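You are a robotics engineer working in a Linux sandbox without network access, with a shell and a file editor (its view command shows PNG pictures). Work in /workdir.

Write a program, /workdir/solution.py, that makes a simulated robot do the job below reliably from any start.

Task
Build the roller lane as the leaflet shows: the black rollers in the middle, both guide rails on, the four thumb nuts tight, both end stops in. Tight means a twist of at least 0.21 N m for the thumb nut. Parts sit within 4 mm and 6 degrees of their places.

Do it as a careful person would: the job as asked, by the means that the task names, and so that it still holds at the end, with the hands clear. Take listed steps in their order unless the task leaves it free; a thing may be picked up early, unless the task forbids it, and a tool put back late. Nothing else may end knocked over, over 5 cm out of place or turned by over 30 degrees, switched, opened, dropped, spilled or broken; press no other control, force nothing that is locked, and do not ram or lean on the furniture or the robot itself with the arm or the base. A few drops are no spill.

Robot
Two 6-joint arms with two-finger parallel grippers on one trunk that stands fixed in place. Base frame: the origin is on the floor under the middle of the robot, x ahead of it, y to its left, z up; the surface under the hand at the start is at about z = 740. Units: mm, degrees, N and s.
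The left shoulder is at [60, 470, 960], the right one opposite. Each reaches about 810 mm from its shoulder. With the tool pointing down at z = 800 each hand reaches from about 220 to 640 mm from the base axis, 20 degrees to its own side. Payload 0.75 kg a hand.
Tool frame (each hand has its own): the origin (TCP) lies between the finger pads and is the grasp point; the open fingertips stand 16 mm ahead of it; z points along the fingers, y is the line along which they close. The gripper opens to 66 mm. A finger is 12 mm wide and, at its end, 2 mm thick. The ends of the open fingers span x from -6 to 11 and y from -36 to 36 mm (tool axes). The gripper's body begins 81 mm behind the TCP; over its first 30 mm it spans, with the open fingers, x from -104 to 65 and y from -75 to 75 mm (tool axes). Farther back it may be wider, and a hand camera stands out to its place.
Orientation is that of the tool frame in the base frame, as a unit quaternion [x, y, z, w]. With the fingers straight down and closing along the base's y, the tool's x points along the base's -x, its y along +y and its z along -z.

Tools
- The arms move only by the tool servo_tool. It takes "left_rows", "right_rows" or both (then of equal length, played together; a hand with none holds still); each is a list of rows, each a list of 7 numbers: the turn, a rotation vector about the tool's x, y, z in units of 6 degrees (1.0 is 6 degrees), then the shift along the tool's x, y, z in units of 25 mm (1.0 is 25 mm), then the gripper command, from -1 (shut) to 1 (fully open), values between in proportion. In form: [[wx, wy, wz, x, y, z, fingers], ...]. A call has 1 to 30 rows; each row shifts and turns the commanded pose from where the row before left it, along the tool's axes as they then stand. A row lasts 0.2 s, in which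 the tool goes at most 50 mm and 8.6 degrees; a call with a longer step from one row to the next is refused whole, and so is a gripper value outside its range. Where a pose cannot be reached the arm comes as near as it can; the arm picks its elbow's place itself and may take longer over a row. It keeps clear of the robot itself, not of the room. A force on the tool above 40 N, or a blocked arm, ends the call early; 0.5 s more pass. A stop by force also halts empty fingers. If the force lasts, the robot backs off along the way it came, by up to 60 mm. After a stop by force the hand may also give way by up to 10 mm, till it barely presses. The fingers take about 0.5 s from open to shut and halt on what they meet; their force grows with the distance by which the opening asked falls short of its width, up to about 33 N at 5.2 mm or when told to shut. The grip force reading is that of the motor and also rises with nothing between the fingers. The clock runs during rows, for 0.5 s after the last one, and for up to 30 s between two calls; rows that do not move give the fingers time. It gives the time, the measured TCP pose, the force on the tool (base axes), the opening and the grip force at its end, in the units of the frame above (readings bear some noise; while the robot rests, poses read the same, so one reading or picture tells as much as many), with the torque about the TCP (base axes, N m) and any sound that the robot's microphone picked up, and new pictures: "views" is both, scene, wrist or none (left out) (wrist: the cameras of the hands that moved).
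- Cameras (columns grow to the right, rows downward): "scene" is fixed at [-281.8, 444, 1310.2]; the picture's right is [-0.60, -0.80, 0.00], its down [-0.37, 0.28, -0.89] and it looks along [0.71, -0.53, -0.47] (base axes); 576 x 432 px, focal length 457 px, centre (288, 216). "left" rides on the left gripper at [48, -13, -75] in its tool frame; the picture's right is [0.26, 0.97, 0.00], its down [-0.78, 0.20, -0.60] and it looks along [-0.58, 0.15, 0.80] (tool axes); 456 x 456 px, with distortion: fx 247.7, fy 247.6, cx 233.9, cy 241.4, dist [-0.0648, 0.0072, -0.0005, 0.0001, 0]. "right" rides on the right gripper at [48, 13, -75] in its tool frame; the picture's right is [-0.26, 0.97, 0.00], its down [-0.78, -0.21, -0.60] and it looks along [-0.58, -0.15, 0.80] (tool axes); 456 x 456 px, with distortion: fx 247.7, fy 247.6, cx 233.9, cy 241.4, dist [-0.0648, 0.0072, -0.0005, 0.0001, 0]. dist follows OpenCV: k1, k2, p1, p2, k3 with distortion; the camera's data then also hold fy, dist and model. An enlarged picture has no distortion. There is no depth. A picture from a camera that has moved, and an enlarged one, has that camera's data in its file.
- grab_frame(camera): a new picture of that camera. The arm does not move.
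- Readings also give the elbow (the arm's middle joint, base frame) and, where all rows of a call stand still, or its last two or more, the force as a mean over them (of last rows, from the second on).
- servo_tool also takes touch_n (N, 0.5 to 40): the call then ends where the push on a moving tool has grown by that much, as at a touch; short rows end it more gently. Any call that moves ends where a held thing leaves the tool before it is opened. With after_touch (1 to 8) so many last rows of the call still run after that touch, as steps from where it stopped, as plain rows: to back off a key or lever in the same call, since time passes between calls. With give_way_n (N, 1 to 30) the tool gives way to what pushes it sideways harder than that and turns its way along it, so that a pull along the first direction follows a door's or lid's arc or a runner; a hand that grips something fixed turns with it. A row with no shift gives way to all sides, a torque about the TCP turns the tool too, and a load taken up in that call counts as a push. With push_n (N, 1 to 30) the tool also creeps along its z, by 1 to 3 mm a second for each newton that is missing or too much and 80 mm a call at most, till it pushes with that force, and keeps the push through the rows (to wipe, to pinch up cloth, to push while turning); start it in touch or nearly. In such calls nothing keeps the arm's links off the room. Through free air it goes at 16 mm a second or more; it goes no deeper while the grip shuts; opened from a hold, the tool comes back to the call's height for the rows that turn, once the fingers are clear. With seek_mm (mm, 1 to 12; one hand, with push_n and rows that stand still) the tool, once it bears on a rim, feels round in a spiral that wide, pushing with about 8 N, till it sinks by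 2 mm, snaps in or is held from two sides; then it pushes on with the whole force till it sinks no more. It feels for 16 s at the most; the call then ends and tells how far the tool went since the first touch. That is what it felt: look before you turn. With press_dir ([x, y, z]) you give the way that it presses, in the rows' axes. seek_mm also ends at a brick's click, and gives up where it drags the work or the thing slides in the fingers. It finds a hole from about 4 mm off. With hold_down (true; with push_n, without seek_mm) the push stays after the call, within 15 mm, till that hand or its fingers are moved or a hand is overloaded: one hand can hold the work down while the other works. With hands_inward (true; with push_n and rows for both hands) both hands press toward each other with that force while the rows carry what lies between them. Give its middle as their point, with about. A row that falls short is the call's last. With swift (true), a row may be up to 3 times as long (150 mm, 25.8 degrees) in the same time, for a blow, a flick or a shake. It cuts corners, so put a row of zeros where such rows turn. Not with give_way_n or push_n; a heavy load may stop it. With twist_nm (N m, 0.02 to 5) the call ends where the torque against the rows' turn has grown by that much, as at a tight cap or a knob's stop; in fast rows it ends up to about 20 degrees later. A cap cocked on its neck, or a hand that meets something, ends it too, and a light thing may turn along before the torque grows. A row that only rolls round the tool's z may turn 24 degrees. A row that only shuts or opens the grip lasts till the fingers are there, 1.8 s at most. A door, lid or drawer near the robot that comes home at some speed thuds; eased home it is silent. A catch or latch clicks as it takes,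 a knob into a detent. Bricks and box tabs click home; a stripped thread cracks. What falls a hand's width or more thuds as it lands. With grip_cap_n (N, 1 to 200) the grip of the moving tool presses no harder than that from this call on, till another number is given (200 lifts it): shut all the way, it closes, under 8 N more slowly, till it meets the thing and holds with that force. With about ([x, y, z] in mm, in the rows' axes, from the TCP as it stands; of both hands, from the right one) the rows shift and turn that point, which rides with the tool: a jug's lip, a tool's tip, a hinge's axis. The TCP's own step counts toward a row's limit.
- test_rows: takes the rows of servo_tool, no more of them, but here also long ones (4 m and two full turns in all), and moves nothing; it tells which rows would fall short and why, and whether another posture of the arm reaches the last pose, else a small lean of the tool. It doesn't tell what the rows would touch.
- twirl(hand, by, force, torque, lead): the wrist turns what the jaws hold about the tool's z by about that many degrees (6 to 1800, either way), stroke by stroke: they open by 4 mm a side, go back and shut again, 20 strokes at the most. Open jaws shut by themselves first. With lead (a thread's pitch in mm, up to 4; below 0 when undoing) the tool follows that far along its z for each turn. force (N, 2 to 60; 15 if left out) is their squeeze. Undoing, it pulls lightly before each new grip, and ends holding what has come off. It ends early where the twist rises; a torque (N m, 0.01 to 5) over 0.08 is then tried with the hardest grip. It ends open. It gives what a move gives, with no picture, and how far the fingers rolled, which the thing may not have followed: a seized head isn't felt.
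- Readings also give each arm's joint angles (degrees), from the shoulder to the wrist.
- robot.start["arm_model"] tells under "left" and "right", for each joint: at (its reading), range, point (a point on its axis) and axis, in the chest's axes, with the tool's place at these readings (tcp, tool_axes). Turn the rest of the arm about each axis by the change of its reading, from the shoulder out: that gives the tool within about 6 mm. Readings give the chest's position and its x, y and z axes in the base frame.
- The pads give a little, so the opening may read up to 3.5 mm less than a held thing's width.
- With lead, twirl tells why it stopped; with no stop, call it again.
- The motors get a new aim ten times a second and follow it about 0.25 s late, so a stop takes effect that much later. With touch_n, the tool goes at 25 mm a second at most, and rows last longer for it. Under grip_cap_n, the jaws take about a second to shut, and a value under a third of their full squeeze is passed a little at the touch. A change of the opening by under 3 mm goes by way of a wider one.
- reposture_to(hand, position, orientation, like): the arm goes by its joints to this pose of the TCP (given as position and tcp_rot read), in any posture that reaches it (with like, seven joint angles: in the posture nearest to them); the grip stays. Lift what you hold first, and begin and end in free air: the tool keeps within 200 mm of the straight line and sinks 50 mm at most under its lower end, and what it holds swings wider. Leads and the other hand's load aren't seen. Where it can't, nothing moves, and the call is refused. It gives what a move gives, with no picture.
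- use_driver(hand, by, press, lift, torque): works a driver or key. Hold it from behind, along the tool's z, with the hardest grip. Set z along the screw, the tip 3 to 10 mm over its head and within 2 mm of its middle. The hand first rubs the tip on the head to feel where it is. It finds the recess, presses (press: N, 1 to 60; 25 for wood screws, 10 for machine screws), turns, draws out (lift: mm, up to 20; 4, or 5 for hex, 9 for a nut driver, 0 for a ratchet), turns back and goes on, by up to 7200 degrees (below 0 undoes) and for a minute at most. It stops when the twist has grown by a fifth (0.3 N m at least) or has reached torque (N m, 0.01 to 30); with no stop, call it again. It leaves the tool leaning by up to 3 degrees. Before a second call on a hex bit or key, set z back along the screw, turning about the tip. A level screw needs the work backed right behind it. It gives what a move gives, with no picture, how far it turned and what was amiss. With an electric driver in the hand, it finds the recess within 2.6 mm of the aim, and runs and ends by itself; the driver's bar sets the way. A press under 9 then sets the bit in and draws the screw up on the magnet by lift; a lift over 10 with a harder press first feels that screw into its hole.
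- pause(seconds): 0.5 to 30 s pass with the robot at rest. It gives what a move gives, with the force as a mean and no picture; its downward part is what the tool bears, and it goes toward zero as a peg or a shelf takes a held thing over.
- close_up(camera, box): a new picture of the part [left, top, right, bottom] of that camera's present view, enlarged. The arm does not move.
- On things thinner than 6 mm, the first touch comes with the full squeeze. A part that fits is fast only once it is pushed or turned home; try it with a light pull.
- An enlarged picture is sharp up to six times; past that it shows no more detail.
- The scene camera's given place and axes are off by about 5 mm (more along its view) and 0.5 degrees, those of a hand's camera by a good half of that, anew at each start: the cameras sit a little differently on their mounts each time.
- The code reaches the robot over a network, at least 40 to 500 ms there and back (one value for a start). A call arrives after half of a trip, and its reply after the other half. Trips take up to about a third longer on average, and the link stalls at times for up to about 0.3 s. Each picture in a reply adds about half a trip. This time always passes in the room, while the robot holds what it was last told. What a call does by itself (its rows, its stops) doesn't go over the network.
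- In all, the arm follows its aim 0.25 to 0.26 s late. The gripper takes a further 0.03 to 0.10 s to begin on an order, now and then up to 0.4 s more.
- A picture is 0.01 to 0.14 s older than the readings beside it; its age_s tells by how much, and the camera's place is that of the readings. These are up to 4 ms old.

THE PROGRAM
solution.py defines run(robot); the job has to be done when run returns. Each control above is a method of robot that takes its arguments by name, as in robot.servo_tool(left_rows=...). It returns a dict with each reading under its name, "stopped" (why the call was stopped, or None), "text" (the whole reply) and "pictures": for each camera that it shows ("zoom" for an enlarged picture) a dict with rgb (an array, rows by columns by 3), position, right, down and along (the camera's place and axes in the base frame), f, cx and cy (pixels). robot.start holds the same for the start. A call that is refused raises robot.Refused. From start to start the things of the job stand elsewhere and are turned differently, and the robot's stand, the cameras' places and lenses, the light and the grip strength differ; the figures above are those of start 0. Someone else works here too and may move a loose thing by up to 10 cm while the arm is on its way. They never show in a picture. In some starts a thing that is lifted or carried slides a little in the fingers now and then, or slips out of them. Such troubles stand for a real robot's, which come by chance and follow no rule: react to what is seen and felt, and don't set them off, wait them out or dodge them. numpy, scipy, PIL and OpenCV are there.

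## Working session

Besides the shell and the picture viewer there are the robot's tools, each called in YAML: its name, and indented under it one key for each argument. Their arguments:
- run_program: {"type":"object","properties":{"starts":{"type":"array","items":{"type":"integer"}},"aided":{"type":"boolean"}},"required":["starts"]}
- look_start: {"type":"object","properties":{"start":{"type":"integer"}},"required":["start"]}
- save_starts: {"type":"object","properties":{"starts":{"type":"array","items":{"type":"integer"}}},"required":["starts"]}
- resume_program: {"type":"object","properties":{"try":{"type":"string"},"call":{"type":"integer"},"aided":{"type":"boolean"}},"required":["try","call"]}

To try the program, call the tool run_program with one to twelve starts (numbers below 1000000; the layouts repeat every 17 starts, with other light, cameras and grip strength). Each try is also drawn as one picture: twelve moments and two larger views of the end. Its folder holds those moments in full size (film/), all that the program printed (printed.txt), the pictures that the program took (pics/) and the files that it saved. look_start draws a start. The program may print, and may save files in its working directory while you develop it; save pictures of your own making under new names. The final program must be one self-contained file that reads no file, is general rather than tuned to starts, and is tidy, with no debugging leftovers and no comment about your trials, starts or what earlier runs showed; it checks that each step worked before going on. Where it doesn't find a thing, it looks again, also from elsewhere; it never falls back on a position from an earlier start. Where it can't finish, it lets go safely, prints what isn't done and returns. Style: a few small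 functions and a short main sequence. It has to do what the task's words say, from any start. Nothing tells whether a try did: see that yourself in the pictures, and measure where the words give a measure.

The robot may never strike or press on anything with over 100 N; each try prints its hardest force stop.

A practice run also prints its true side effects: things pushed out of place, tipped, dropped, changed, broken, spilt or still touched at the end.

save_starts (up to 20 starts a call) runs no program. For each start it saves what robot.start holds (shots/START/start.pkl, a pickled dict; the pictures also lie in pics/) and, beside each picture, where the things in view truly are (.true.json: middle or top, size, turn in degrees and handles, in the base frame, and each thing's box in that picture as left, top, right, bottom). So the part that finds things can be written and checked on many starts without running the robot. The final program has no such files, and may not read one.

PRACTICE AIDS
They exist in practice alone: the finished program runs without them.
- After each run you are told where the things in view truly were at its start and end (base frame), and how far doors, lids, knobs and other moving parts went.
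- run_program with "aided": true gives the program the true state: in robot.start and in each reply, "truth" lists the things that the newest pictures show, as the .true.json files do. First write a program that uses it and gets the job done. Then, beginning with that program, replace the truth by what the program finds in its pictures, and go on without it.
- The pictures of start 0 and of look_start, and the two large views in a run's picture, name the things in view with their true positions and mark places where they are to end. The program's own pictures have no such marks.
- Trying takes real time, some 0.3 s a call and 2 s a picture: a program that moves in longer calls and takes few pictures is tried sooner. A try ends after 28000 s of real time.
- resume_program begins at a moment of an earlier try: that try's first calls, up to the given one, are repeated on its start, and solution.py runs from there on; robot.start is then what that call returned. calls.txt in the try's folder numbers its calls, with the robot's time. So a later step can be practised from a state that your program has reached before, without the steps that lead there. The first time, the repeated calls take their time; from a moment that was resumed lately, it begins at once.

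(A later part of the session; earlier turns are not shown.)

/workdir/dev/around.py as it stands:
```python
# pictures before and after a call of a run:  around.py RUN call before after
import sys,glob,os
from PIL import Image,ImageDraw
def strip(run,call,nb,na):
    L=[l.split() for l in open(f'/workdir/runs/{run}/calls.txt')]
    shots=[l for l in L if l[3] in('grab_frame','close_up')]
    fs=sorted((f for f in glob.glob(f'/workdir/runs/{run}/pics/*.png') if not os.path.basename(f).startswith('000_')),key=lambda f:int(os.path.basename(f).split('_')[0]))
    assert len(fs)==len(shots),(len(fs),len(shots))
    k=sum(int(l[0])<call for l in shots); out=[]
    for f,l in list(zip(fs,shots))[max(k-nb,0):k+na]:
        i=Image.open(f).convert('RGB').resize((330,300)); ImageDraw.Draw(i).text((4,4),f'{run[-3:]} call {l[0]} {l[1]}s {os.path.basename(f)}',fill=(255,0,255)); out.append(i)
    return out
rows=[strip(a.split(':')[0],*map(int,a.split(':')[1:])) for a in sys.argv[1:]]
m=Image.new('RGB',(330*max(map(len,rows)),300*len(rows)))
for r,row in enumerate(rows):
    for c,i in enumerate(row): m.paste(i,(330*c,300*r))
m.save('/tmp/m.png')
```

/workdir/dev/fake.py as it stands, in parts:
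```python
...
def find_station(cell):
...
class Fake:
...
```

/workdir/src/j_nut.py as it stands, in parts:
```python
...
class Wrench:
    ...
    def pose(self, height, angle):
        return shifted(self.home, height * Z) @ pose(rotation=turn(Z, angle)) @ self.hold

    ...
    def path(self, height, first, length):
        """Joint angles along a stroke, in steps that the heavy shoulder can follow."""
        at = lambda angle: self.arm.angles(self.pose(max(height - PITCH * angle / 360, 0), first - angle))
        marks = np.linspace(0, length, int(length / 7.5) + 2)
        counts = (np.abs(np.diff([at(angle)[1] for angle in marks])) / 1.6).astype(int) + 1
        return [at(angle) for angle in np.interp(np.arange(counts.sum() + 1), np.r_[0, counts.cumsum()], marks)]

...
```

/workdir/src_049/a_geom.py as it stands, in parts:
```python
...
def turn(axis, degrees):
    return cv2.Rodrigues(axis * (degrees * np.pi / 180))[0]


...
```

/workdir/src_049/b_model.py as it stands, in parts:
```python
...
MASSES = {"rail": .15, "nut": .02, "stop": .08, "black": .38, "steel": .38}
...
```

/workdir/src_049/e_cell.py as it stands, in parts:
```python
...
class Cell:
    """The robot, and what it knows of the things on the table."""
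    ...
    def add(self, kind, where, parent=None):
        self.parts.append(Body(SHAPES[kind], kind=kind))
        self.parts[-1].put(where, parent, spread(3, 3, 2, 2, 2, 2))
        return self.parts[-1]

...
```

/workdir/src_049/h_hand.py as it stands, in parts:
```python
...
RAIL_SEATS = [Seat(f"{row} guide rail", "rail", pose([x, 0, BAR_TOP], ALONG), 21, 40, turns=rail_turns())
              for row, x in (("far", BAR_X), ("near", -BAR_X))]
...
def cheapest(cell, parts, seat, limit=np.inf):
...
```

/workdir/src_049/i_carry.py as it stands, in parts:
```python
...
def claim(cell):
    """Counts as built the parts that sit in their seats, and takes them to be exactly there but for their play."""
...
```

View /tmp/m.png

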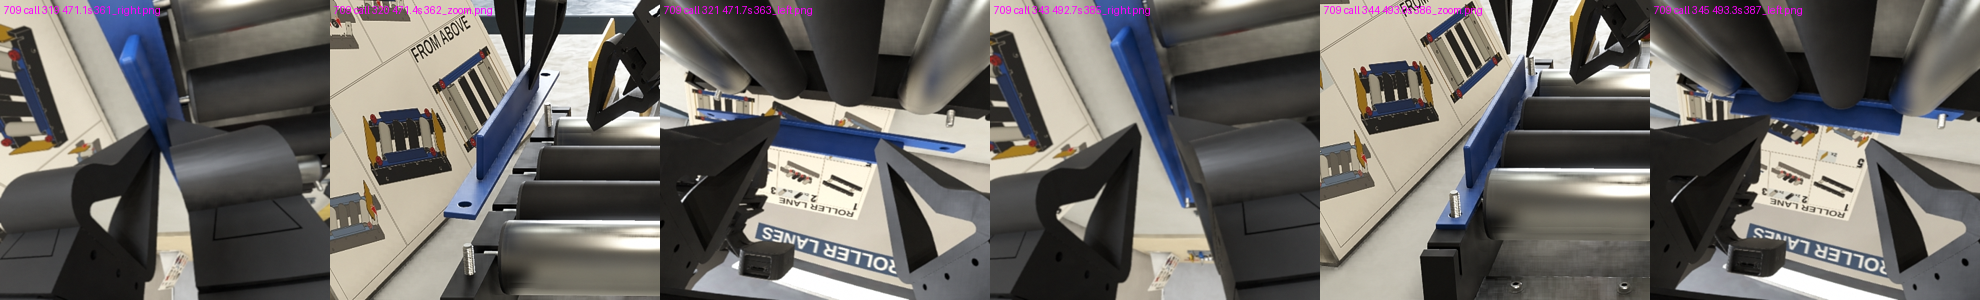

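View /workdir/runs/049_start709/film.png

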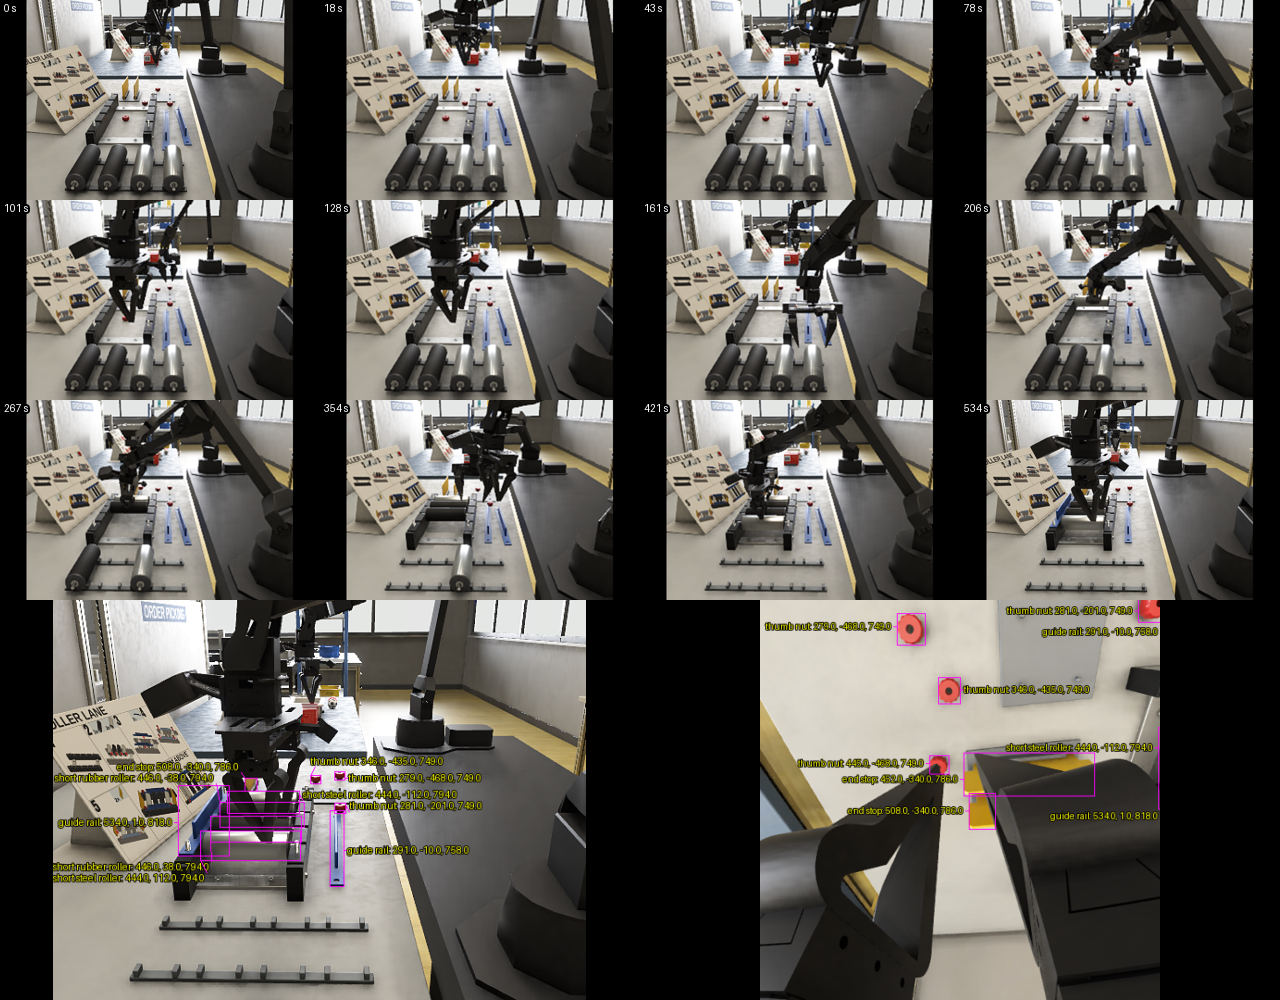

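```bash
cd /workdir; cat dev/t_607.py; cat dev/fake.py; cat src/e_cell.py; cat dev/tools.py
```

```text
import sys,os,time; sys.path.insert(0,'/workdir/dev')
from fake import *
f=Fake(12); cell=S.Cell(f); S.find_station(cell); cell.squeeze=22
rails=[p for p in cell.parts if p.kind=='rail']; print([(p.position,S.to_twist(p.pose)[3:]) for p in rails], cell.frame.position, cell.trunk.position)
rail=min(rails,key=lambda p:p.position[0]); cell.parts=[p for p in cell.parts if p is rail or p.kind in('steel','black','stop')]
seat=S.RAIL_SEATS[1]
for x in (230,222,216,212,208,204,200):
    row=''
    for y in range(100,-101,-20):
        rail.local=S.pose([x,y,740],S.turn(S.Z,-89))
        m=S.cheapest(cell,[rail],seat); row+=' %s%4.1f'%(m.arm.name[0],m.cost) if m.arm else '   .  '
    print(x,row,flush=True)
# kinematic stand-in robot, for catching plain errors before a real run
import sys,pickle,json,numpy as np,importlib.util,os
os.environ['OMP_NUM_THREADS']='1'
spec=importlib.util.spec_from_file_location('sol',os.environ.get('SOL','/workdir/solution.py')); S=importlib.util.module_from_spec(spec); spec.loader.exec_module(S)
S.lead=lambda *a:np.zeros(6); S.holds=lambda *a:True
def find_station(cell):
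    truth=cell.robot.start['truth']; pose,turn,Z=S.pose,S.turn,S.Z
    r1=min((t for t in truth if 'roller' in t['name']),key=lambda t:t['centre'][0])['centre']
    cell.frame.local=pose([r1[0]+167,r1[1]-335,740.])
    for t in truth:
        c=np.array(t['centre']); R=turn(Z,t['yaw']); n=t['name']
        if 'roller' in n: k,T=('steel' if 'steel' in n else 'black'),pose(c,turn(Z,90))
        elif 'rail' in n: k,T='rail',pose(c-[0,0,18],R)
        elif 'stop' in n: k,T='stop',pose(c-[0,0,41],turn(Z,90))
        elif 'nut' in n: k,T='nut',pose(c-[0,0,9],R)
        else: continue
        cell.add(k,T,None if k in ('nut','rail') else cell.frame)
    for a in cell.arms: S.park(a)
    for arm in cell.arms:
        S.look_at(arm, S.apply(cell.frame.pose, [[0, arm.side * 110, 60]]), 330,65); S.park(arm)
S.find_station=find_station; S.sort_rollers=lambda c:None
S.confirm=lambda *a:[]; S.locate=lambda *a:True; S.sight=lambda *a:None; S.show=lambda *a:None; S.agreement=lambda *a:(1,99); S.error_of=lambda *a:''
def stroke(w,h,l,width=0,halting=False):
    arm=w.arm; S.slide(arm,w.pose(max(h,0),w.first)); w.n=getattr(w,'n',0)+1; return [.1 if h>0 or width else .5]
S.Wrench.stroke=stroke
class Fake:
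    class Refused(Exception): pass
    def __init__(s,n,to=None):
        s.start=pickle.load(open(f'/workdir/shots/{n}/start.pkl','rb')); T={}
        for c in ('scene','left','right'):
            for t in json.load(open(f'/workdir/shots/{n}/pics/000_{c}.true.json'))['things']: T[(t['name'],tuple(t['centre']))]=t
        s.start['truth']=list(T.values()); s.n=0
        if to:
            r1=min((t for t in T.values() if 'roller' in t['name']),key=lambda t:t['centre'][0])['centre']; d=np.array([to[0]-r1[0]-167,to[1]-r1[1]+335,0])
            for t in T.values(): t['centre']=list(t['centre']+d)
        s.T={h:S.pose(s.start[h+'_position'],S.Rotation.from_quat(s.start[h+'_tcp_rot']).as_matrix()) for h in('left','right')}; s.op={'left':66,'right':66}
    def reply(s):
        r={'stopped':None,'text':''}; s.n+=1
        for h,sg in(('left',1),('right',-1)):
            q=S.joints(np.array([60,470.*sg,960]),s.T[h])*[-sg,1,1,-sg,1,-sg]; held=getattr(CELL[0],h).held if CELL else None
            r.update({h+'_position':s.T[h][:3,3].copy(),h+'_tcp_rot':S.Rotation.from_matrix(s.T[h][:3,:3]).as_quat(),h+'_joint angles':np.insert(q,2,0),h+'_opening':max(s.op[h],S.KINDS[held.kind].widths[0] if held else 0),h+'_wrist_force':[0,0,0],h+'_ft_torque':[0,0,0],h+'_finger_force':22})
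        return r
    def servo_tool(s,**a):
        for h in('left','right'):
            R=a.get(h+'_rows',[]); assert len(R)<=30
            for r in R:
                assert np.linalg.norm(r[:3])*6<=8.6 and np.linalg.norm(r[3:6])*25<=50,r
                s.T[h]=s.T[h]@S.from_twist(np.r_[np.array(r[3:6])*25,np.array(r[:3])*6]); s.op[h]=33*(r[6]+1)
        return s.reply()
    def test_rows(s,**a): return {'stopped':None,'text':'every row is in reach'}
    def twirl(s,**a): return s.reply()
    reposture_to=twirl
    pause=twirl
    def grab_frame(s,camera,**a):
        d=dict(s.start['pictures'][camera]); return {'stopped':None,'text':'','pictures':{camera:d,'zoom':d}}
    close_up=grab_frame
CELL=[]; init=S.Cell.__init__
def i2(s,r): CELL.clear(); init(s,r); CELL.append(s)
S.Cell.__init__=i2
if __name__=='__main__':
    for n in sys.argv[1:]:
        os.makedirs(f'/tmp/fake/{n}',exist_ok=True); os.chdir(f'/tmp/fake/{n}'); open('trace.txt','w')
        v=list(map(int,n.split(':'))); f=Fake(v[0],v[1:]); print(n,end=' '); S.run(f); sys.stdout.flush()


# ---------------------------------------------------------------- the work place

class Cell:
    """The robot, and what it knows of the things on the table."""

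    def __init__(self, robot):
        self.robot = robot
        self.frame = Body(frame_solids(), pose([520, 0, TABLE_Z]))
        self.stands = Body(stand_solids(), parent=self.frame)
        self.bounds = Body(bound_solids(), parent=self.frame)
        self.beyond = Body(beyond_solids(), parent=self.frame)
        self.trunk = Body(trunk_solids(), pose(robot.start["chest position"]))
        self.parts, self.built, self.tight, self.losses = [], {}, set(), []
        self.setbacks, self.dice, self.squeeze = 0, np.random.default_rng(0), 20.0
        self.arms = self.left, self.right = Arm(self, "left"), Arm(self, "right")
        self.scene_camera = Body(local=camera_pose(robot.start["pictures"]["scene"]), cov=spread(20, 1))

    def call(self, tool, **arguments):
        try:
            reply = getattr(self.robot, tool)(**arguments)
        except self.robot.Refused as refusal:
            raise Trouble(f"{tool} was refused: {refusal}")
        if "left_position" in reply:
            for arm in self.arms:
                arm.note(reply)
        return reply

    @property
    def progress(self):
        return len(self.built) + len(self.tight)

    def whim(self):
        """A random cost, which makes the choices differ after repeated setbacks."""
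        return self.dice.uniform(0, .5 * np.clip(self.setbacks - 1, 0, 3))

    def add(self, kind, where, parent=None):
        self.parts.append(Body(SHAPES[kind], kind=kind))
        self.parts[-1].put(where, parent, spread(3, 3, 2, 2, 2, 2))
        return self.parts[-1]

    def forget(self, part):
        self.parts.remove(part)
        self.losses.append(apply(inv(self.frame.pose), part.position)[:2])
        self.built = {seat: p for seat, p in self.built.items() if p is not part}

    def on(self, parent):
        """The parts that ride on the frame or on a tool or, for None, lie loose."""
        return [p for p in self.parts if p.parent is parent]

    def missing(self):
        return [kind for kind, count in COUNTS.items() if sum(p.kind == kind for p in self.parts) < count]

    def bodies(self):
        return [self.frame, self.stands, self.beyond] + self.parts + self.left.bodies + self.right.bodies

    def obstacles(self, arm, skip=(), with_other=True):
        """What an arm must keep clear of."""
        things = [self.frame, self.stands, self.bounds, self.trunk] + self.parts + arm.other.bodies * with_other
        return Hull(corners_of(*((b.solids, b.pose) for b in things if b not in skip and not b.rides_on(arm.tool))))

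    def picture(self, arm=None, around=None):
        """A picture from a hand's camera or the scene camera, enlarged around some points if they are given."""
        name, camera = (arm.name, arm.camera) if arm else ("scene", self.scene_camera)
        if around is not None:
            whole = Picture(self.robot.start["pictures"][name], camera)
            pixels = whole.project(around)[0]
            zoom = np.clip((whole.size / (np.ptp(pixels, axis=0) + 24)).min(), 1, 6)
            half = whole.size / zoom / 2
            middle = np.clip((pixels.min(0) + pixels.max(0)) / 2, half, whole.size - half)
            if zoom > 1.15:
                corners = np.r_[middle - half, middle + half].round().astype(int).tolist()
                return Picture(self.call("close_up", camera=name, box=corners)["pictures"]["zoom"], camera)
        return Picture(self.call("grab_frame", camera=name)["pictures"][name], camera)

    def measure(self, pictures, parts=(), learn=True):
        """Fits these parts, and the hands and cameras that matter, to the pictures. Returns the matched edges."""
        arms = [a for a in self.arms if any(b.rides_on(a.tool) for b in [*(p.camera for p in pictures), *parts])]
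        carriers = [a.tool for a in arms] + [self.scene_camera] * any(p.camera is self.scene_camera for p in pictures)
        believed = [b.local for b in carriers]
        fingers = [finger for arm in arms for finger in arm.fingers if arm.held]
        wanted = [self.frame, self.stands, *parts, *self.on(self.frame), *fingers]
        edges, covs = fit(pictures, self.bodies(), wanted, [*carriers, *parts])
        shifts = [(part, lengthwise(edges, part)) for part in parts if part.kind != "nut"]
        if any(shift for _, shift in shifts):
            trace("   lengthwise", [(p.kind, s) for p, s in shifts])  #dbg
            for part, shift in shifts:
                part.local = part.local @ pose(shift * X)
            priors = believed + [p.local for p in parts]
            edges, covs = fit(pictures, self.bodies(), wanted, [*carriers, *parts], priors=priors)
        if learn and agreement(edges)[0] > .5:
            for arm, cov in zip(arms, covs):
                arm.slack.learn(arm.read, arm.pose, cov)
                arm.tool.cov = arm.slack.doubt(arm.read)
        else:
            for body, local in zip(carriers, believed):
                body.local = local
        return edges

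import pickle, time, os
np.set_printoptions(precision=2, suppress=True, linewidth=170)
LOG=[]
def dump(): pickle.dump(LOG,open('log.pkl','wb'))
def down(yaw=0,lean=(0,0)):
    return Rotation.from_rotvec(np.radians([lean[1],-lean[0],0])).as_matrix()@turn(Z,yaw)@np.diag([-1.,1,-1])
def draw(e,scale=1.0,text=None):
    im=cv2.resize(e.picture.raw.astype(np.uint8),None,fx=scale,fy=scale,interpolation=cv2.INTER_CUBIC)
    err=e.error() if hasattr(e,'found') else np.zeros(len(e.pixels)); q=getattr(e,'quality',np.ones(len(err)))
    for p,r,w in zip(e.pixels,err,q):
        c=(0,255,0) if w>.3 and abs(r)<1 else (255,160,0) if w>.3 else (255,0,255)
        cv2.circle(im,tuple(np.round(((p+.5)*scale-.5)*8).astype(int)),8,c,-1,cv2.LINE_AA,3)
    if text: cv2.putText(im,text,(3,14),0,.45,(0,255,255),1,cv2.LINE_AA)
    return im
def sheet(ims,name,cols=4):
    h=max(i.shape[0] for i in ims); w=max(i.shape[1] for i in ims)
    W=np.zeros((h*((len(ims)+cols-1)//cols),w*cols,3),np.uint8)
    for j,i in enumerate(ims): W[j//cols*h:j//cols*h+i.shape[0],j%cols*w:j%cols*w+i.shape[1]]=i
    cv2.imwrite(name,W[:,:,::-1])
def campose(c):
    R=np.c_[c['right'],c['down'],c['along']]; u,_,v=np.linalg.svd(R); return pose(c['position'],u@v)

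SHEET=[]; NOW=[0]
def show(edges,tag):
    for k,e in enumerate(edges): cv2.imwrite('ov_%04d_%d.jpg'%(NOW[0],k),draw(e,text=tag+' %.2f %d'%agreement([e])+' #%d'%NOW[0])[:,:,::-1],[cv2.IMWRITE_JPEG_QUALITY,88])
def trace(*a):
    def f(x):
        if isinstance(x,(list,tuple)): return '['+' '.join(f(y) for y in x)+']'
        if isinstance(x,(float,np.floating)): return '%.2f'%x
        return str(x)
    with open('trace.txt','a') as o: print(*map(f,a),file=o)
def truth_of(cell,name,near):
    name={'steel':'roller','black':'roller'}.get(name,name)
    T=[t for t in getattr(cell,'last_truth',[]) if name in t['name']]
    if not T: return None
    t=min(T,key=lambda t:np.linalg.norm(np.array(t['centre'])-near)); return t['centre'],t['yaw'],t.get('tilt')
_call=Cell.call
def call(self,tool,**a):
    r=_call(self,tool,**a); self.n=NOW[0]=getattr(self,'n',0)+1
    if r.get('truth') and r.get('pictures'):
        if getattr(self,'truth_n',-9)!=self.n-1: self.last_truth=[]
        self.last_truth=self.last_truth+r['truth']; self.truth_n=self.n
    self.last=r
    if 'left_position' in r:
        LOG.append(dict(n=self.n,tool=tool,t=r.get('t'),stopped=r.get('stopped'),args={k:v for k,v in a.items() if 'rows' not in k},
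            **{x.name:dict(rows=len(a.get(x.name+'_rows',[])),c=joints(x.shoulder,x.command),way=x.way.copy(),q=x.q.copy(),qi=joints(x.shoulder,x.read),target=x.target.copy(),F=x.force.copy(),M=x.torque.copy(),
               held=x.held.kind if x.held else None,op=x.opening,ff=x.grip_force,width=x.width,pose=x.pose.copy(),shoulder=x.shoulder) for x in self.arms}))
    if r.get('stopped'): trace('   STOP',self.n,tool,r['stopped'])
    if 'out of reach' in r.get('text','') or 'fall short' in r.get('text',''): trace('   REACH',self.n,tool,[l[:300] for l in r['text'].split('\n') if 'out of reach' in l or 'fall short' in l])
    odd=[l[:200] for l in r.get('text','').split('\n') if l and not l.startswith(('t:','left_','right_','chest','left joints','right joints','truth')) and tool in ('servo_tool','pause') and not r.get('stopped')]
    if odd: trace('   TEXT',self.n,odd)
    return r
Cell.call=call
def save_sheets():
    for k,i in enumerate(SHEET): cv2.imwrite(f'ov_{k:03d}.jpg',i[:,:,::-1],[cv2.IMWRITE_JPEG_QUALITY,88])
Cell.n=0
def error_of(cell,part):
    """estimate minus truth of the part's centre, lane offset removed"""
    if not getattr(cell,'last_truth',None) or not cell.robot.start.get('truth'): return ''
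    c=apply(part.pose,{'rail':[0,0,18],'stop':[0,0,41.5],'nut':[0,0,9.4]}.get(part.kind,[0,0,0]))
    T=cell.robot.start['truth']; R=[t for t in T if 'roller' in t['name']]
    r1=min(R,key=lambda t:t['centre'][0])['centre']; C=np.array([r1[0]+167,r1[1]-335,740.])
    c=apply(inv(cell.frame.pose),c)+C; t=truth_of(cell,part.kind,c)
    return '' if t is None else ['err',c-t[0],'true',np.array(t[0])-C,t[1],t[2]]
def report(cell):
    for p in cell.on(None): trace('   know',p.kind,apply(inv(cell.frame.pose),p.position),to_twist(p.pose)[3:],error_of(cell,p))
_run=run
def run(robot):
    t=time.process_time(); pickle.dump(robot.start,open('start.pkl','wb'))
    try: _run(robot)
    except Exception:
        import traceback; trace('CRASH',traceback.format_exc()); print('CRASH')
    finally: dump(); trace('END calls',NOW[0],'cpu',time.process_time()-t,'MB',__import__('resource').getrusage(0).ru_maxrss//1024); save_sheets()

def state_of(cell):
    names={id(cell.frame):'frame',id(cell.left.tool):'left',id(cell.right.tool):'right'}
    return dict(frame=cell.frame.local.copy(),scene=(cell.scene_camera.local.copy(),cell.scene_camera.cov),
        arms={a.name:dict(tool=a.tool.local.copy(),cov=a.tool.cov.copy(),camera=a.camera.local.copy(),opening=a.opening,q=a.q.copy(),read=a.read.copy(),mean=a.slack.mean.copy(),scov=a.slack.cov.copy(),held=cell.parts.index(a.held) if a.held in cell.parts else None) for a in cell.arms},
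        parts=[(p.kind,p.local.copy(),names.get(id(p.parent)),p.cov) for p in cell.parts],built={s.name:cell.parts.index(p) for s,p in cell.built.items()})
def snap(cell,pictures,part,tag,**more):
    who=lambda p:'scene' if p.camera is cell.scene_camera else 'left' if p.camera is cell.left.camera else 'right'
    pics=[dict(who=who(p),png=cv2.imencode('.png',p.raw.astype(np.uint8))[1],f=p.scale[0],fy=p.scale[1],cx=p.centre[0]+PIXEL_MIDDLE,cy=p.centre[1]+PIXEL_MIDDLE,dist=p.dist) for p in pictures]
    T=cell.robot.start.get('truth')
    pickle.dump(dict(state=state_of(cell),pics=pics,part=cell.parts.index(part) if part in cell.parts else None,truth=getattr(cell,'last_truth',None),start_truth=T,**more),open('snap_%04d_%s.pkl'%(cell.n,tag),'wb'))
_locate=locate
def locate(cell,pictures,part,doubt,*a,**k):
    snap(cell,pictures,part,'locate',doubt=doubt); return _locate(cell,pictures,part,doubt,*a,**k)
_confirm=confirm
def confirm(cell,pictures,parts,*a,**k):
    snap(cell,pictures,parts[0] if parts else None,'confirm',parts=[cell.parts.index(p) for p in parts]); return _confirm(cell,pictures,parts,*a,**k)
Cell.edges=[]
```

```bash
cd /workdir; cat src/g_find.py
```

```text
# ---------------------------------------------------------------- finding things

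PROBES = {kind: probes(solids) for kind, solids in SHAPES.items()}
# Places on the table (lane axes) for the left and the right camera to look at, round by round.
LOOKS = [((-110, 190), (-130, -300)), ((-130, 40), (-110, -190)), ((0, 60), (-140, -430)),
         ((-230, 120), (-20, -80)), ((-200, 330), (-250, -230)), ((20, 260), (0, -430)), ((-60, 520), (-80, -560))]


def station_probe():
    """Points on the frame, on the stops in their holder and on the table beside the frame."""
    sets = [probes(frame_solids(), 1.5)] + [(apply(t, PROBES["stop"][0]), PROBES["stop"][1]) for t in HOLDER]
    bare = [(x, y, 0) for x in (-45, 0, 45) for y in (-100, -50, 0, 50, 100)]
    bare += [(x, y, 0) for x in (-90, -45, 0, 45, 90) for y in (-222, 222)]
    sets += [(bare, np.zeros(len(bare), int))] * 2
    return tuple(np.concatenate(column) for column in zip(*sets))


def find_frame(cell, pictures, reach, step):
    """Where some pictures show the frame, within reach of where it is believed to be."""
    for picture in pictures:
        picture.expect(cell.left.bodies + cell.right.bodies)
    steps = np.arange(-reach, reach + 1, step)
    poses = [shifted(cell.frame.pose, [x, y, 0]) for x in steps for y in steps]
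    return hunt(by_colour(pictures, *station_probe()), poses, [4, 4, 0, 0, 0, 0])


def align(cell, picture, carrier):
    """Sets a camera, or the hand that carries it, right by the frame in its picture. Tells whether that worked."""
    believed, apparent = carrier.local, find_frame(cell, [picture], 66, 6)
    best = (.55, believed)
    for yaw in (0, -5, 5):
        for x, y in ((0, 0), (0, 20), (0, -20), (15, 0), (-15, 0)):
            if best[0] < .72:
                carrier.local = cell.frame.pose @ inv(apparent @ pose([x, y, 0], turn(Z, yaw))) @ believed
                wanted = [cell.frame, cell.stands, *cell.on(cell.frame)]
                share, count = agreement(fit([picture], cell.bodies(), wanted, [carrier], 8, 24, [believed])[0])
                best = max(best, (share * (count > 100), carrier.local), key=lambda b: b[0])
    carrier.local = best[1]
    trace("align", best[0], gap(believed, best[1]))  #dbg
    return best[1] is not believed


def align_hand(arm, picture):
    """Finds by the fingers how a hand's camera sits, and by the frame where the hand truly is."""
    cell = arm.cell
    fit([picture], cell.bodies(), arm.fingers, [arm.camera])
    return align(cell, picture, arm.tool) and bool(cell.measure([picture]))


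def find_station(cell):
    """Finds the frame with its stands, and sets the cameras and both hands right by it."""
    cameras = {"scene": cell.scene_camera, "left": cell.left.camera, "right": cell.right.camera}
    pictures = [Picture(cell.robot.start["pictures"][name], camera) for name, camera in cameras.items()]
    cell.frame.local = find_frame(cell, pictures, 240, 12)
    for kind, places in (("stop", HOLDER), ("steel", RACK)):
        for place in places:
            cell.add(kind, cell.frame.pose @ place, cell.frame)
    aligned = [align_hand(arm, picture) for arm, picture in zip(cell.arms, pictures[1:])]
    for arm in cell.arms:
        arm.anchor()
        park(arm)
    if align(cell, cell.picture(), cell.scene_camera):
        cell.scene_camera.cov = spread(1, .1)
    for arm, done in zip(cell.arms, aligned):
        for near, slope in ((330, 65), (400, 50), (280, 80), (350, 35)):
            look_at(arm, apply(cell.frame.pose, [[0, arm.side * 110, BAR_TOP]]), near, slope)
            arm.set_fingers(28)
            done = align_hand(arm, cell.picture(arm))
            arm.width = OPEN
            park(arm)
            if done:
                break
        else:
            raise Trouble(f"the {arm.name} camera does not find the frame")


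def sort_rollers(cell):
    """Tells the black rollers in the rack from the steel ones."""
    rollers = [p for p in cell.parts if p.kind == "steel"]
    look_at(cell.left, np.array([p.position for p in rollers]) + ROLLER_RADIUS * Z, 300, 65)
    picture = cell.picture(cell.left)
    picture.expect(cell.left.bodies + cell.right.bodies)
    dark = by_colour([picture], *probes(SHAPES["black"][:1], 12))(np.array([p.pose for p in rollers]))
    trace("dark", dark)  #dbg
    for k in np.argsort(-dark)[:COUNTS["black"]]:
        rollers[k].kind, rollers[k].solids = "black", SHAPES["black"]
    cell.measure([picture])


def shown(edges, part, least=.55):
    share, count = agreement(edges, part)
    return share > least and share * count >= 8


def confirm(cell, pictures, parts, glimpsed=()):
    """Corrects the places of some parts and forgets those that the pictures deny."""
    for part in [*parts, *glimpsed]:
        part.cov = spread(2.5, 2.5, 1, 1, 1, 1.5)
    edges = cell.measure(pictures, [*parts, *glimpsed])
    for part in [*parts, *glimpsed]:
        share, count = agreement(edges, part)
        if count >= 12 and share < (.15 if part in glimpsed else .4):
            trace("denied", part.kind, part.position, share, count)  #dbg
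            cell.forget(part)
    cell.edges = edges; show(edges, "confirm")  #dbg


def stray_spots(cell, pictures, paint, heights):
    """Places (lane axes) at some heights where the pictures show a paint that nothing known accounts for."""
    spots = [np.zeros((0, 3))]
    for picture in pictures:
        rows, columns = np.nonzero(picture.vote[paint] > .6)
        if len(rows):
            eye, rays = picture.camera.position, picture.rays(np.c_[columns, rows])
            for far in (TABLE_Z + np.c_[heights] - eye[2]) / np.minimum(rays[:, 2], -1e-3):
                spots.append((eye + rays * far[:, None])[far < picture.distance[rows, columns] + 5])
    spots = np.unique(np.round(apply(inv(cell.frame.pose), np.vstack(spots)) / 6), axis=0) * 6
    return spots[(spots[:, :2] > [TABLE_EDGE - 10, -660]).all(1) & (spots[:, :2] < [160, 660]).all(1)]


def guesses(cell, pictures, kind):
    """Poses of a missing part, each with its odds: in a seat or a stand, and on the table in each way it can lie."""
    points, paints = PROBES[kind]
    slides = {"nut": np.c_[[0, 4, 8]] * Z, "stop": np.c_[range(-50, 51, 5)] * X}.get(kind, [0 * X])
    for seat in [seat for seat in SEATS if seat.kind == kind and seat not in cell.built] + free_stands(cell, kind):
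        places = cell.frame.pose @ seat.local @ [pose(by) for by in slides]
        yield .5, places[by_colour(pictures, points, paints)(places).argmax()]
    spots = stray_spots(cell, pictures, paints[0], [14])[:, :2]
    spots = spots[::len(spots) // 250 + 1]
    floors = TRAY_Z * (np.abs(spots - TRAY) < TRAY_HALF).all(1)
    turns = np.array([pose(rotation=turn(Z, a)) for a in range(0, 360, 60 if kind == "nut" else 8)])
    for rank, rest in enumerate(RESTS[kind] if len(spots) else []):
        poses = np.concatenate([cell.frame.pose @ pose(at) @ turns for at in np.c_[spots, floors]])
        found = hunt(by_colour(pictures, apply(rest, points), paints), poses, [4, 4, 0, 0, 0, 4])
        yield -.2 * (rank > 0 and not cell.setbacks), found @ rest


def wild_guesses(cell, pictures, kind, count=20000):
    """Likely poses of a part that has fallen, and may lie anyhow on anything."""
    (points, paints), dice, roll = PROBES[kind], cell.dice, 180 * (KINDS[kind] is not ROLLER)
    spots = apply(cell.frame.pose, stray_spots(cell, pictures, paints[0], np.arange(6, 120, 6)))
    spots = spots[np.argsort(-sum(p.support(spots, paints[0]) for p in pictures))[:len(spots) // 5]]
    coarse = fine = colour = by_colour(pictures, points, paints)
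    if kind in CONTOURS:
        coarse, fine = (lambda poses, contour=by_contour(pictures, kind, paints[0], blur):
                        contour(poses) + (.1 if kind == "steel" else .3) * colour(poses) for blur in (8, 4))
    for _ in range(8 if len(spots) else 0):
        angles = np.c_[dice.uniform(-roll, roll, count), dice.laplace(0, 12, count), dice.uniform(-180, 180, count)]
        poses = np.tile(SAME, (count, 1, 1))
        poses[:, :3, :3] = Rotation.from_euler("xyz", angles, degrees=True).as_matrix()
        on_part = dice.choice(points, count) * dice.uniform([0, 1, 1], 1, (count, 3))
        poses[:, :3, 3] = dice.choice(spots, count) - (poses[:, :3, :3] @ on_part[..., None])[..., 0]
        yield -.2, hunt(fine, [hunt(coarse, poses, [12, 5, 5, roll / 9, 5, 5])], [5, 2, 2, roll / 18, 2, 2])


def painted(pictures, part):
    """How well the pictures show the paints that a part turns toward them, from -1 to 1."""
    points = apply(part.pose, probes(part.solids, 20)[0])
    facing = lambda eye: cast([part], eye, unit(points - eye))[1]
    votes = np.concatenate([p.support(points, facing(p.camera.position)) for p in pictures])
    return votes.sum() / max(np.count_nonzero(votes), 1)


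def discover(cell, pictures, kind):
    """Looks for a missing part where such parts lie and, after a setback, anywhere. Returns it if it is found."""
    for picture in pictures:
        picture.expect(cell.bodies() + [cell.bounds])
    best = (0, None)
    for source in (guesses, wild_guesses)[:1 + bool(cell.setbacks)]:
        for odds, guess in source(cell, pictures, kind) if best[0] < 1.75 else ():
            if kind == "steel" or by_colour(pictures, *PROBES[kind])(guess[None])[0] > .2:
                part = cell.add(kind, guess)
                edges = cell.measure(pictures, [part], learn=False)
                share, count = agreement(edges, part)
                trace("   candidate", kind, odds, part.position, share, count, painted(pictures, part))  #dbg
                if shown(edges, part) and (not cell.setbacks or count > (8 if kind == "nut" else 50)):
                    best = max(best, (share + painted(pictures, part) + odds, part), key=lambda b: b[0])
                cell.parts.remove(part)
    cell.parts += [best[1]] if best[1] else []
    return best[1]


def surroundings(part):
    """Points round a part that an enlarged picture of it should take in."""
    points = apply(part.pose, KINDS[part.kind].points)
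    return np.vstack([points + [x, y, z] for x in (-24, 24) for y in (-24, 24) for z in (-28, 38)])


def gather(cell, eyes, pictures, kind):
    """Finds the missing parts of a kind. After a setback, enlarged pictures tell which way up a nut lies."""
    while kind in cell.missing():
        part = discover(cell, pictures, kind)
        if part and kind == "nut" and cell.setbacks:
            cell.parts.remove(part)
            closer = [cell.picture(eye, surroundings(part)) for eye in eyes]
            snap(cell, closer, None, "closer", kind=kind)  #dbg
            part = discover(cell, closer, kind)
        if not part:
            return


def survey(cell):
    """Looks over the table, first where a part was lost and then from ever more places, till every part is known."""
    arms = [arm for arm in cell.arms if not arm.held]
    eyes = arms + [None] * bool(cell.setbacks)
    for spots in [(spot, spot) for spot in cell.losses[-1:]] + LOOKS:
        for arm in arms:
            arm.width = OPEN
            with suppress(Trouble):
                look_at(arm, apply(cell.frame.pose, [[*spots[arm.side < 0], 20]]), 320, 65)
        pictures = [cell.picture(eye) for eye in eyes]
        confirm(cell, pictures, cell.on(None))
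        for kind in cell.missing():
            gather(cell, eyes, pictures, kind)
        confirm(cell, pictures, cell.on(None))
        report(cell)  #dbg
        if not cell.missing():
            return
    raise Trouble(f"no more of these can be found: {', '.join(cell.missing())}")


def close_looks(arm, part, helped=True):
    """Pictures of a part from the hand at it, and enlarged ones from the other hand and the scene camera."""
    others = [None] + [arm.other] * helped
    return [arm.cell.picture(arm)] + [arm.cell.picture(eye, surroundings(part)) for eye in others]


def locate(cell, pictures, part, doubt):
    """Fits a part to the pictures, hunting for it farther off if need be. Tells whether they show it."""
    believed, part.cov = part.pose, spread(*doubt)
    edges = cell.measure(pictures, [part])
    show(edges, part.kind)  #dbg
    trace("locate", part.kind, to_twist(inv(believed) @ part.pose), [agreement([e], part) for e in edges])  #dbg
    if shown(edges, part, .7):
        return True
    pictures = [e.picture for e in edges if e is edges[0] or agreement([e])[0] > .25]
    edges = cell.measure(pictures, [part], learn=False)
    results = [(agreement(edges, part)[0] * shown(edges, part, .42), part.pose)]
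    for picture in pictures:
        picture.expect([b for b in cell.bodies() if b is not part])
    searches = [(by_outline(edges, part, .6 + .6 * scale), scale) for scale in (1, 2, 4)]
    searches += [(by_colour(pictures, *PROBES[part.kind]), scale) for scale in (1, 2, 4) if part.kind != "steel"]
    for judge, scale in searches:
        part.put(hunt(judge, [believed], scale * np.array(doubt)), part.parent, part.cov)
        edges = cell.measure(pictures, [part], learn=False)
        trace("  hunted", to_twist(inv(believed) @ part.pose), [agreement([e], part) for e in edges])  #dbg
        results.append((agreement(edges, part)[0] * shown(edges, part, .42), part.pose))
    share, where = max(results, key=lambda r: r[0])
    part.put(where if share else believed, part.parent, part.cov)
    return share > 0
```

```bash
cd /workdir; cat > dev/t_709.py <<'E'
import sys,os,time; sys.path.insert(0,'/workdir/dev')
from fake import *
f=Fake(12); cell=S.Cell(f); S.find_station(cell); cell.squeeze=20
cell.parts=[p for p in cell.parts if p.kind=='stop']
for seat in S.ROLLER_SEATS+S.RAIL_SEATS[:1]: cell.add(seat.kind,cell.frame.pose@seat.local)
S.claim(cell); print(len(cell.built), cell.frame.position)
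for p in [(281,-201),(279,-468),(346,-435),(445,-468)]: cell.add('nut',S.pose([*p,740]))
rail=cell.add('rail',S.pose([291,-10,740],S.turn(S.Z,-90)))
seat=S.RAIL_SEATS[1]
print('lever',S.LEVERAGE*cell.squeeze/S.MASSES['rail'])
for x in (330,310,300,291,280,270,260,240):
    row=''
    for y in range(60,-61,-10):
        rail.local=S.pose([x,y,740],S.turn(S.Z,-90))
        m=S.cheapest(cell,[rail],seat); row+=' %s%4.1f'%(m.arm.name[0],m.cost) if m.arm else '   .  '
    print(x,row,flush=True)
E
time python3 dev/t_709.py; sed -n 1,200p src/b_model.py
```

```text
5 [445.   0. 740.]
lever 66.66666666666667
330    .     .     .     .     .     .     .     .     .     .     .     .     .  
310  l 0.8 l 0.8 l 0.8 l 0.8 l 0.8 l 0.8 l 0.8 r 0.8 r 0.8 r 0.8 r 0.8 r 0.8 r 0.8
300  l 0.0 l 0.0 l 0.0 l 0.0 l 0.0 l 0.0 l 0.0 r 0.0 r 0.0 r 0.0 r 0.0 r 0.0 r 0.0
291  l 0.0 l 0.0 l 0.0 l 0.0 l 0.0 l 0.0 l 0.0 r 0.0 r 0.0 r 0.0 r 0.0 r 0.0 r 0.0
280  l 0.0 l 0.0 l 0.0 l 0.0 l 0.0 l 0.0 l 0.0 l 0.0 r 0.0 r 0.0 r 0.0 r 0.0 r 0.0
270  l 0.0 l 0.0 l 0.0 l 0.0 l 0.0 l 0.0 l 0.0 l 0.0 r 0.0 r 0.0 r 0.0 r 0.0 r 0.0
260  l 0.8 l 0.8 l 0.8 l 0.8 l 0.8 l 0.8 l 0.8 r 0.8 r 0.8 r 0.8 r 0.8 r 0.8 r 0.8
240  l 1.5 l 1.5 l 1.5 l 1.5 l 1.5 l 1.5 l 1.5 l 1.5 r 1.5 r 1.5 r 1.5 r 1.5 r 1.5


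# ---------------------------------------------------------------- the parts (mm)
# Lane axes: origin on the table under the middle of the frame, x across the lane, y along it.

TABLE_Z, TABLE_EDGE = 740.0, -255.0
BAR_X, BAR_TOP, STUD_Y, STUD_TOP = 90.0, 60.0, 150.0, 80.0
NOTCHES, AXLE_Z = (-112.5, -37.5, 37.5, 112.5), 54.5
SLOT_Y, STOP_Z = 190.0, 12.5
RACK_X, RACK_Y, RACK_Z = (-167.0, -89.0, -11.0, 67.0), 335.0, 31.0
HOLDER_X, HOLDER_Y, HOLDER_Z = (7.0, 63.0), -340.0, 5.0
TRAY, TRAY_HALF, TRAY_Z = (-130.0, -310.0), 60.0, 5.0
ROLLER_RADIUS, RAIL_FOOT, FIN_TOP, FIN_END, STOP_TOP = 24.9, 4.0, 35.6, 107.2, 82.5
NUT_RADIUS, NUT_TOP, PITCH = 13.5, 18.8, 1.25
FINGERTIP = 16.5


def frame_solids():
    cuts = [(-SLOT_Y, 2.9)] + [(y, 4.8) for y in NOTCHES] + [(SLOT_Y, 2.9)]
    teeth = np.reshape([-204.8] + [y + s * half for y, half in cuts for s in (-1, 1)] + [204.8], (-1, 2))
    solids = []
    for side in (-1, 1):
        x, top = (side * BAR_X - 12.85, side * BAR_X + 12.85), BAR_TOP - .1
        solids += [box(x, (-204.8, 204.8), (.4, 38), "black"), box(x, (-187.1, 187.1), (38, 50.5), "black"),
                   box((-77, 77), (side * 149.5 - 19.5, side * 149.5 + 19.5), (0, 6), "steel")]
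        for k, (a, b) in enumerate(teeth):
            foot, ca, cb = 38 if k in (0, 6) else 50.5, .3 if k == 0 else 2, .3 if k == 6 else 2
            profile = [(a, foot), (b, foot), (b, top - cb), (b - cb, top), (a + ca, top), (a, top - ca)]
            solids.append(prism(profile, 0, *x, "black"))
        solids += [cylinder((side * BAR_X, y), 3.7, 2, top, STUD_TOP, "steel", 12) for y in (-STUD_Y, STUD_Y)]
    return solids


def stand_solids():
    """The nut tray, the holder of the end stops and the roller rack."""
    both = np.array([-1, 1])
    solids = [box(TRAY[0] + TRAY_HALF * both, TRAY[1] + TRAY_HALF * both, (.3, TRAY_Z), "grey"),
              box(np.mean(HOLDER_X) + 49.5 * both, HOLDER_Y + 84.8 * both, (.3, 4.4), "grey")]
    solids += [box(x + s * 5.5 + 2.5 * both, HOLDER_Y + 60 * both, (4, 20), "cap", sharp=False)
               for x in HOLDER_X for s in both]
    solids += [cylinder(np.add(TRAY, (x, y)), 2.5, 2, TRAY_Z, 15, "grey", 6, sharp=False)
               for x in 36 * both for y in 36 * both]
    return solids + [box((RACK_X[0] - 32, RACK_X[-1] + 32), RACK_Y + s * 50 + 8 * both, (0, 10), "cap", sharp=False)
                     for s in both]


def bound_solids():
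    """The table, and the room behind the frame where the leaflet stands."""
    return [box((-600, 600), (-900, 900), (-50, 0), "table"),
            prism([(125, 0), (500, 0), (500, 270), (255, 270)], 1, -330, 330, "table")]


def beyond_solids():
    """What is seen past the near edge of the table, where no colour can be told beforehand."""
    return [box((-3000, TABLE_EDGE), (-3000, 3000), (-2, -1), "hand", sharp=False)]


def trunk_solids():
    """The beam of the robot's stand, from the middle of its chest."""
    return [box((-200, 183), (-700, 700), (-400, -102), "hand")]


def roller_solids(paint):
    solids = [cylinder((0, 0), ROLLER_RADIUS, 0, -70.1, 70.1, paint, 32), cylinder((0, 0), 4, 0, -91, 91, "mirror", 12)]
    for s in (-1, 1):
        solids += [taper((circle((0, 0), ROLLER_RADIUS, 32), s * 70.1), (circle((0, 0), 23, 32), s * 73), 0, "cap"),
                   cylinder((0, 0), 9, 0, s * 73, s * 74, "steel", 12, sharp=False)]
    return solids


def rail_solids():
    holes = [cylinder((y, 0), 4.7, 2, 0, RAIL_FOOT, "blue", 16) for y in (-STUD_Y, STUD_Y)]
    return [box((-165, 165), (-12, 12), (0, RAIL_FOOT), "blue", holes=holes),
            box((-FIN_END, FIN_END), (-2.5, 2.5), (RAIL_FOOT, FIN_TOP), "blue")]


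def stop_solids():
    half = [(88.5, 25.5), (88.5, STOP_TOP - 4), (84.5, STOP_TOP)]
    plate = half + [(-x, z) for x, z in half[::-1]]
    return [prism(plate, 1, -2, 2, "yellow"), box((-75, 75), (-2, 2), (0, 25.5), "yellow")]


def nut_solids():
    sizes = (12.5, 4.7), (NUT_RADIUS, 6), (NUT_RADIUS, NUT_TOP - 1.8), (12.3, NUT_TOP)
    rings = [(circle((0, 0), radius, 24), z) for radius, z in sizes]
    return [taper(a, b, 2, "red") for a, b in zip(rings, rings[1:])] + [
        cylinder((0, 0), 8.2, 2, 0, 4.7, "brass", 16), cylinder((0, 0), 4.2, 2, NUT_TOP, NUT_TOP + .05, "bore", 16)]


def finger_solids(side):
    section = lambda x, y, z: (rectangle(x, side * np.array(y)), z)
    tip, middle = section((-1.95, 8.15), (0, 1.6), FINGERTIP), section((-16.15, 16.85), (3.8, 19.4), -25.6)
    return [taper(tip, middle, 2, "hand"), taper(middle, section((-30, 23), (4.5, 26), -46), 2, "hand", sharp=False),
            box((-35, 29), (side * 4, side * 27), (-62, -44), "hand", sharp=False),
            box((-28, 21), (side * 4, side * 27), (-81, -62), "hand", sharp=False)]


def palm_solids():
    """The slide, the motor and the two camera mounts of a gripper."""
    return [box((-37, 26), (-75, 75), (-104, -81), "hand", sharp=False),
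            box((-45, 26), (-30, 30), (-215, -104), "hand", sharp=False),
            prism([(-45, -135), (-82, -140), (-118, -120), (-110, -95), (-45, -115)], 1, -28, 28, "hand", sharp=False),
            box((26, 66), (-24, 24), (-100, -77), "hand", sharp=False)]


def limb_ends(shoulder, q):
    """The cross sections at both ends of the upper arm and of the forearm."""
    _, axes, points = links(shoulder, q)
    ends = np.array([points[1:3], points[2:4]])
    across = unit(cross(ends[:, 1] - ends[:, 0], axes[1]))
    return [e[:, None] + np.array(rectangle((-28, 28), (-33, 33))) @ [a, axes[1]] for e, a in zip(ends, across)]


FINGERS, PALM = [finger_solids(s) for s in (-1, 1)], palm_solids()
SHAPES = {"steel": roller_solids("mirror"), "black": roller_solids("black"), "rail": rail_solids(),
          "stop": stop_solids(), "nut": nut_solids()}
COUNTS = {"rail": 2, "nut": 4, "stop": 2, "black": 2, "steel": 2}
MASSES = {"rail": .15, "nut": .02, "stop": .08, "black": .38, "steel": .38}
ALONG = turn(Z, 90)
RACK = [pose([x, RACK_Y, RACK_Z], ALONG) for x in RACK_X]
HOLDER = [pose([x, HOLDER_Y, HOLDER_Z], ALONG) for x in HOLDER_X]
# The ways in which each part can lie on a flat surface, the usual one first.
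RESTS = {"rail": [pose(), pose(12.6 * Z, turn(X, 106.7))], "stop": [pose(2 * Z, turn(X, 90))],
         "nut": [pose(), pose(NUT_RADIUS * Z, turn(X, 90)), pose(NUT_TOP * Z, turn(X, 180))],
         "black": [pose(ROLLER_RADIUS * Z)], "steel": [pose(ROLLER_RADIUS * Z)]}
# Lines that outline each long part from most sides; that of a roller holds for an eye on its z axis.
ARCH = circle((0, 0), ROLLER_RADIUS, 12)[:7]
ROLLER_CONTOUR = [[(70, *p) for p in ARCH] + [(-70, *p) for p in ARCH[::-1]] + [(70, *ARCH[0])]]
STOP_CONTOUR = (0, 0), (75, 0), (75, 25.5), (88.5, 25.5), (88.5, STOP_TOP), (0, STOP_TOP)
CONTOURS = {"steel": ROLLER_CONTOUR, "black": ROLLER_CONTOUR,
            "rail": [[(-165, -12, 2), (165, -12, 2), (165, 12, 2), (-165, 12, 2), (-165, -12, 2)],
                     [(-FIN_END, 0, 6), (-FIN_END, 0, FIN_TOP), (FIN_END, 0, FIN_TOP), (FIN_END, 0, 6)]],
            "stop": [[(s * x, 0, z) for x, z in STOP_CONTOUR] for s in (-1, 1)]}
real	0m56.083s
user	0m55.549s
sys	0m0.060s
```

```bash
cd /workdir; grep -nE "grab_frame|close_up" runs/049_start709/calls.txt | awk '{printf "%s(%s) ", $1,$2}' | sed 's/[0-9]*://g'; echo; python3 dev/around.py 049_start709:28:0:6 049_start709:46:0:6 049_start709:64:0:6 049_start709:251:0:6
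```

```text
7(11.6) 11(19.3) 17(29.3) 22(35.9) 27(43.0) 28(43.3) 33(57.9) 35(60.0) 45(77.9) 46(78.2) 47(78.5) 61(92.3) 62(92.6) 63(92.9) 69(109.0) 72(111.9) 85(135.7) 86(136.0) 87(136.3) 101(149.6) 102(149.9) 103(150.2) 109(161.4) 112(164.4) 121(182.2) 122(182.5) 123(182.8) 142(200.8) 143(201.1) 144(201.3) 152(220.3) 155(223.3) 165(241.9) 166(242.2) 167(242.5) 185(262.6) 186(262.8) 187(263.1) 194(278.6) 197(281.7) 210(303.2) 211(303.5) 212(303.8) 228(319.6) 229(319.9) 230(320.1) 237(332.5) 240(335.5) 251(354.5) 252(354.8) 253(355.1) 258(383.3) 261(386.2) 271(404.7) 272(405.0) 273(405.3) 288(419.9) 289(420.3) 290(420.5) 295(432.2) 296(432.5) 301(444.2) 303(446.2) 319(471.1) 320(471.4) 321(471.7) 343(492.7) 344(493.0) 345(493.3) 
```

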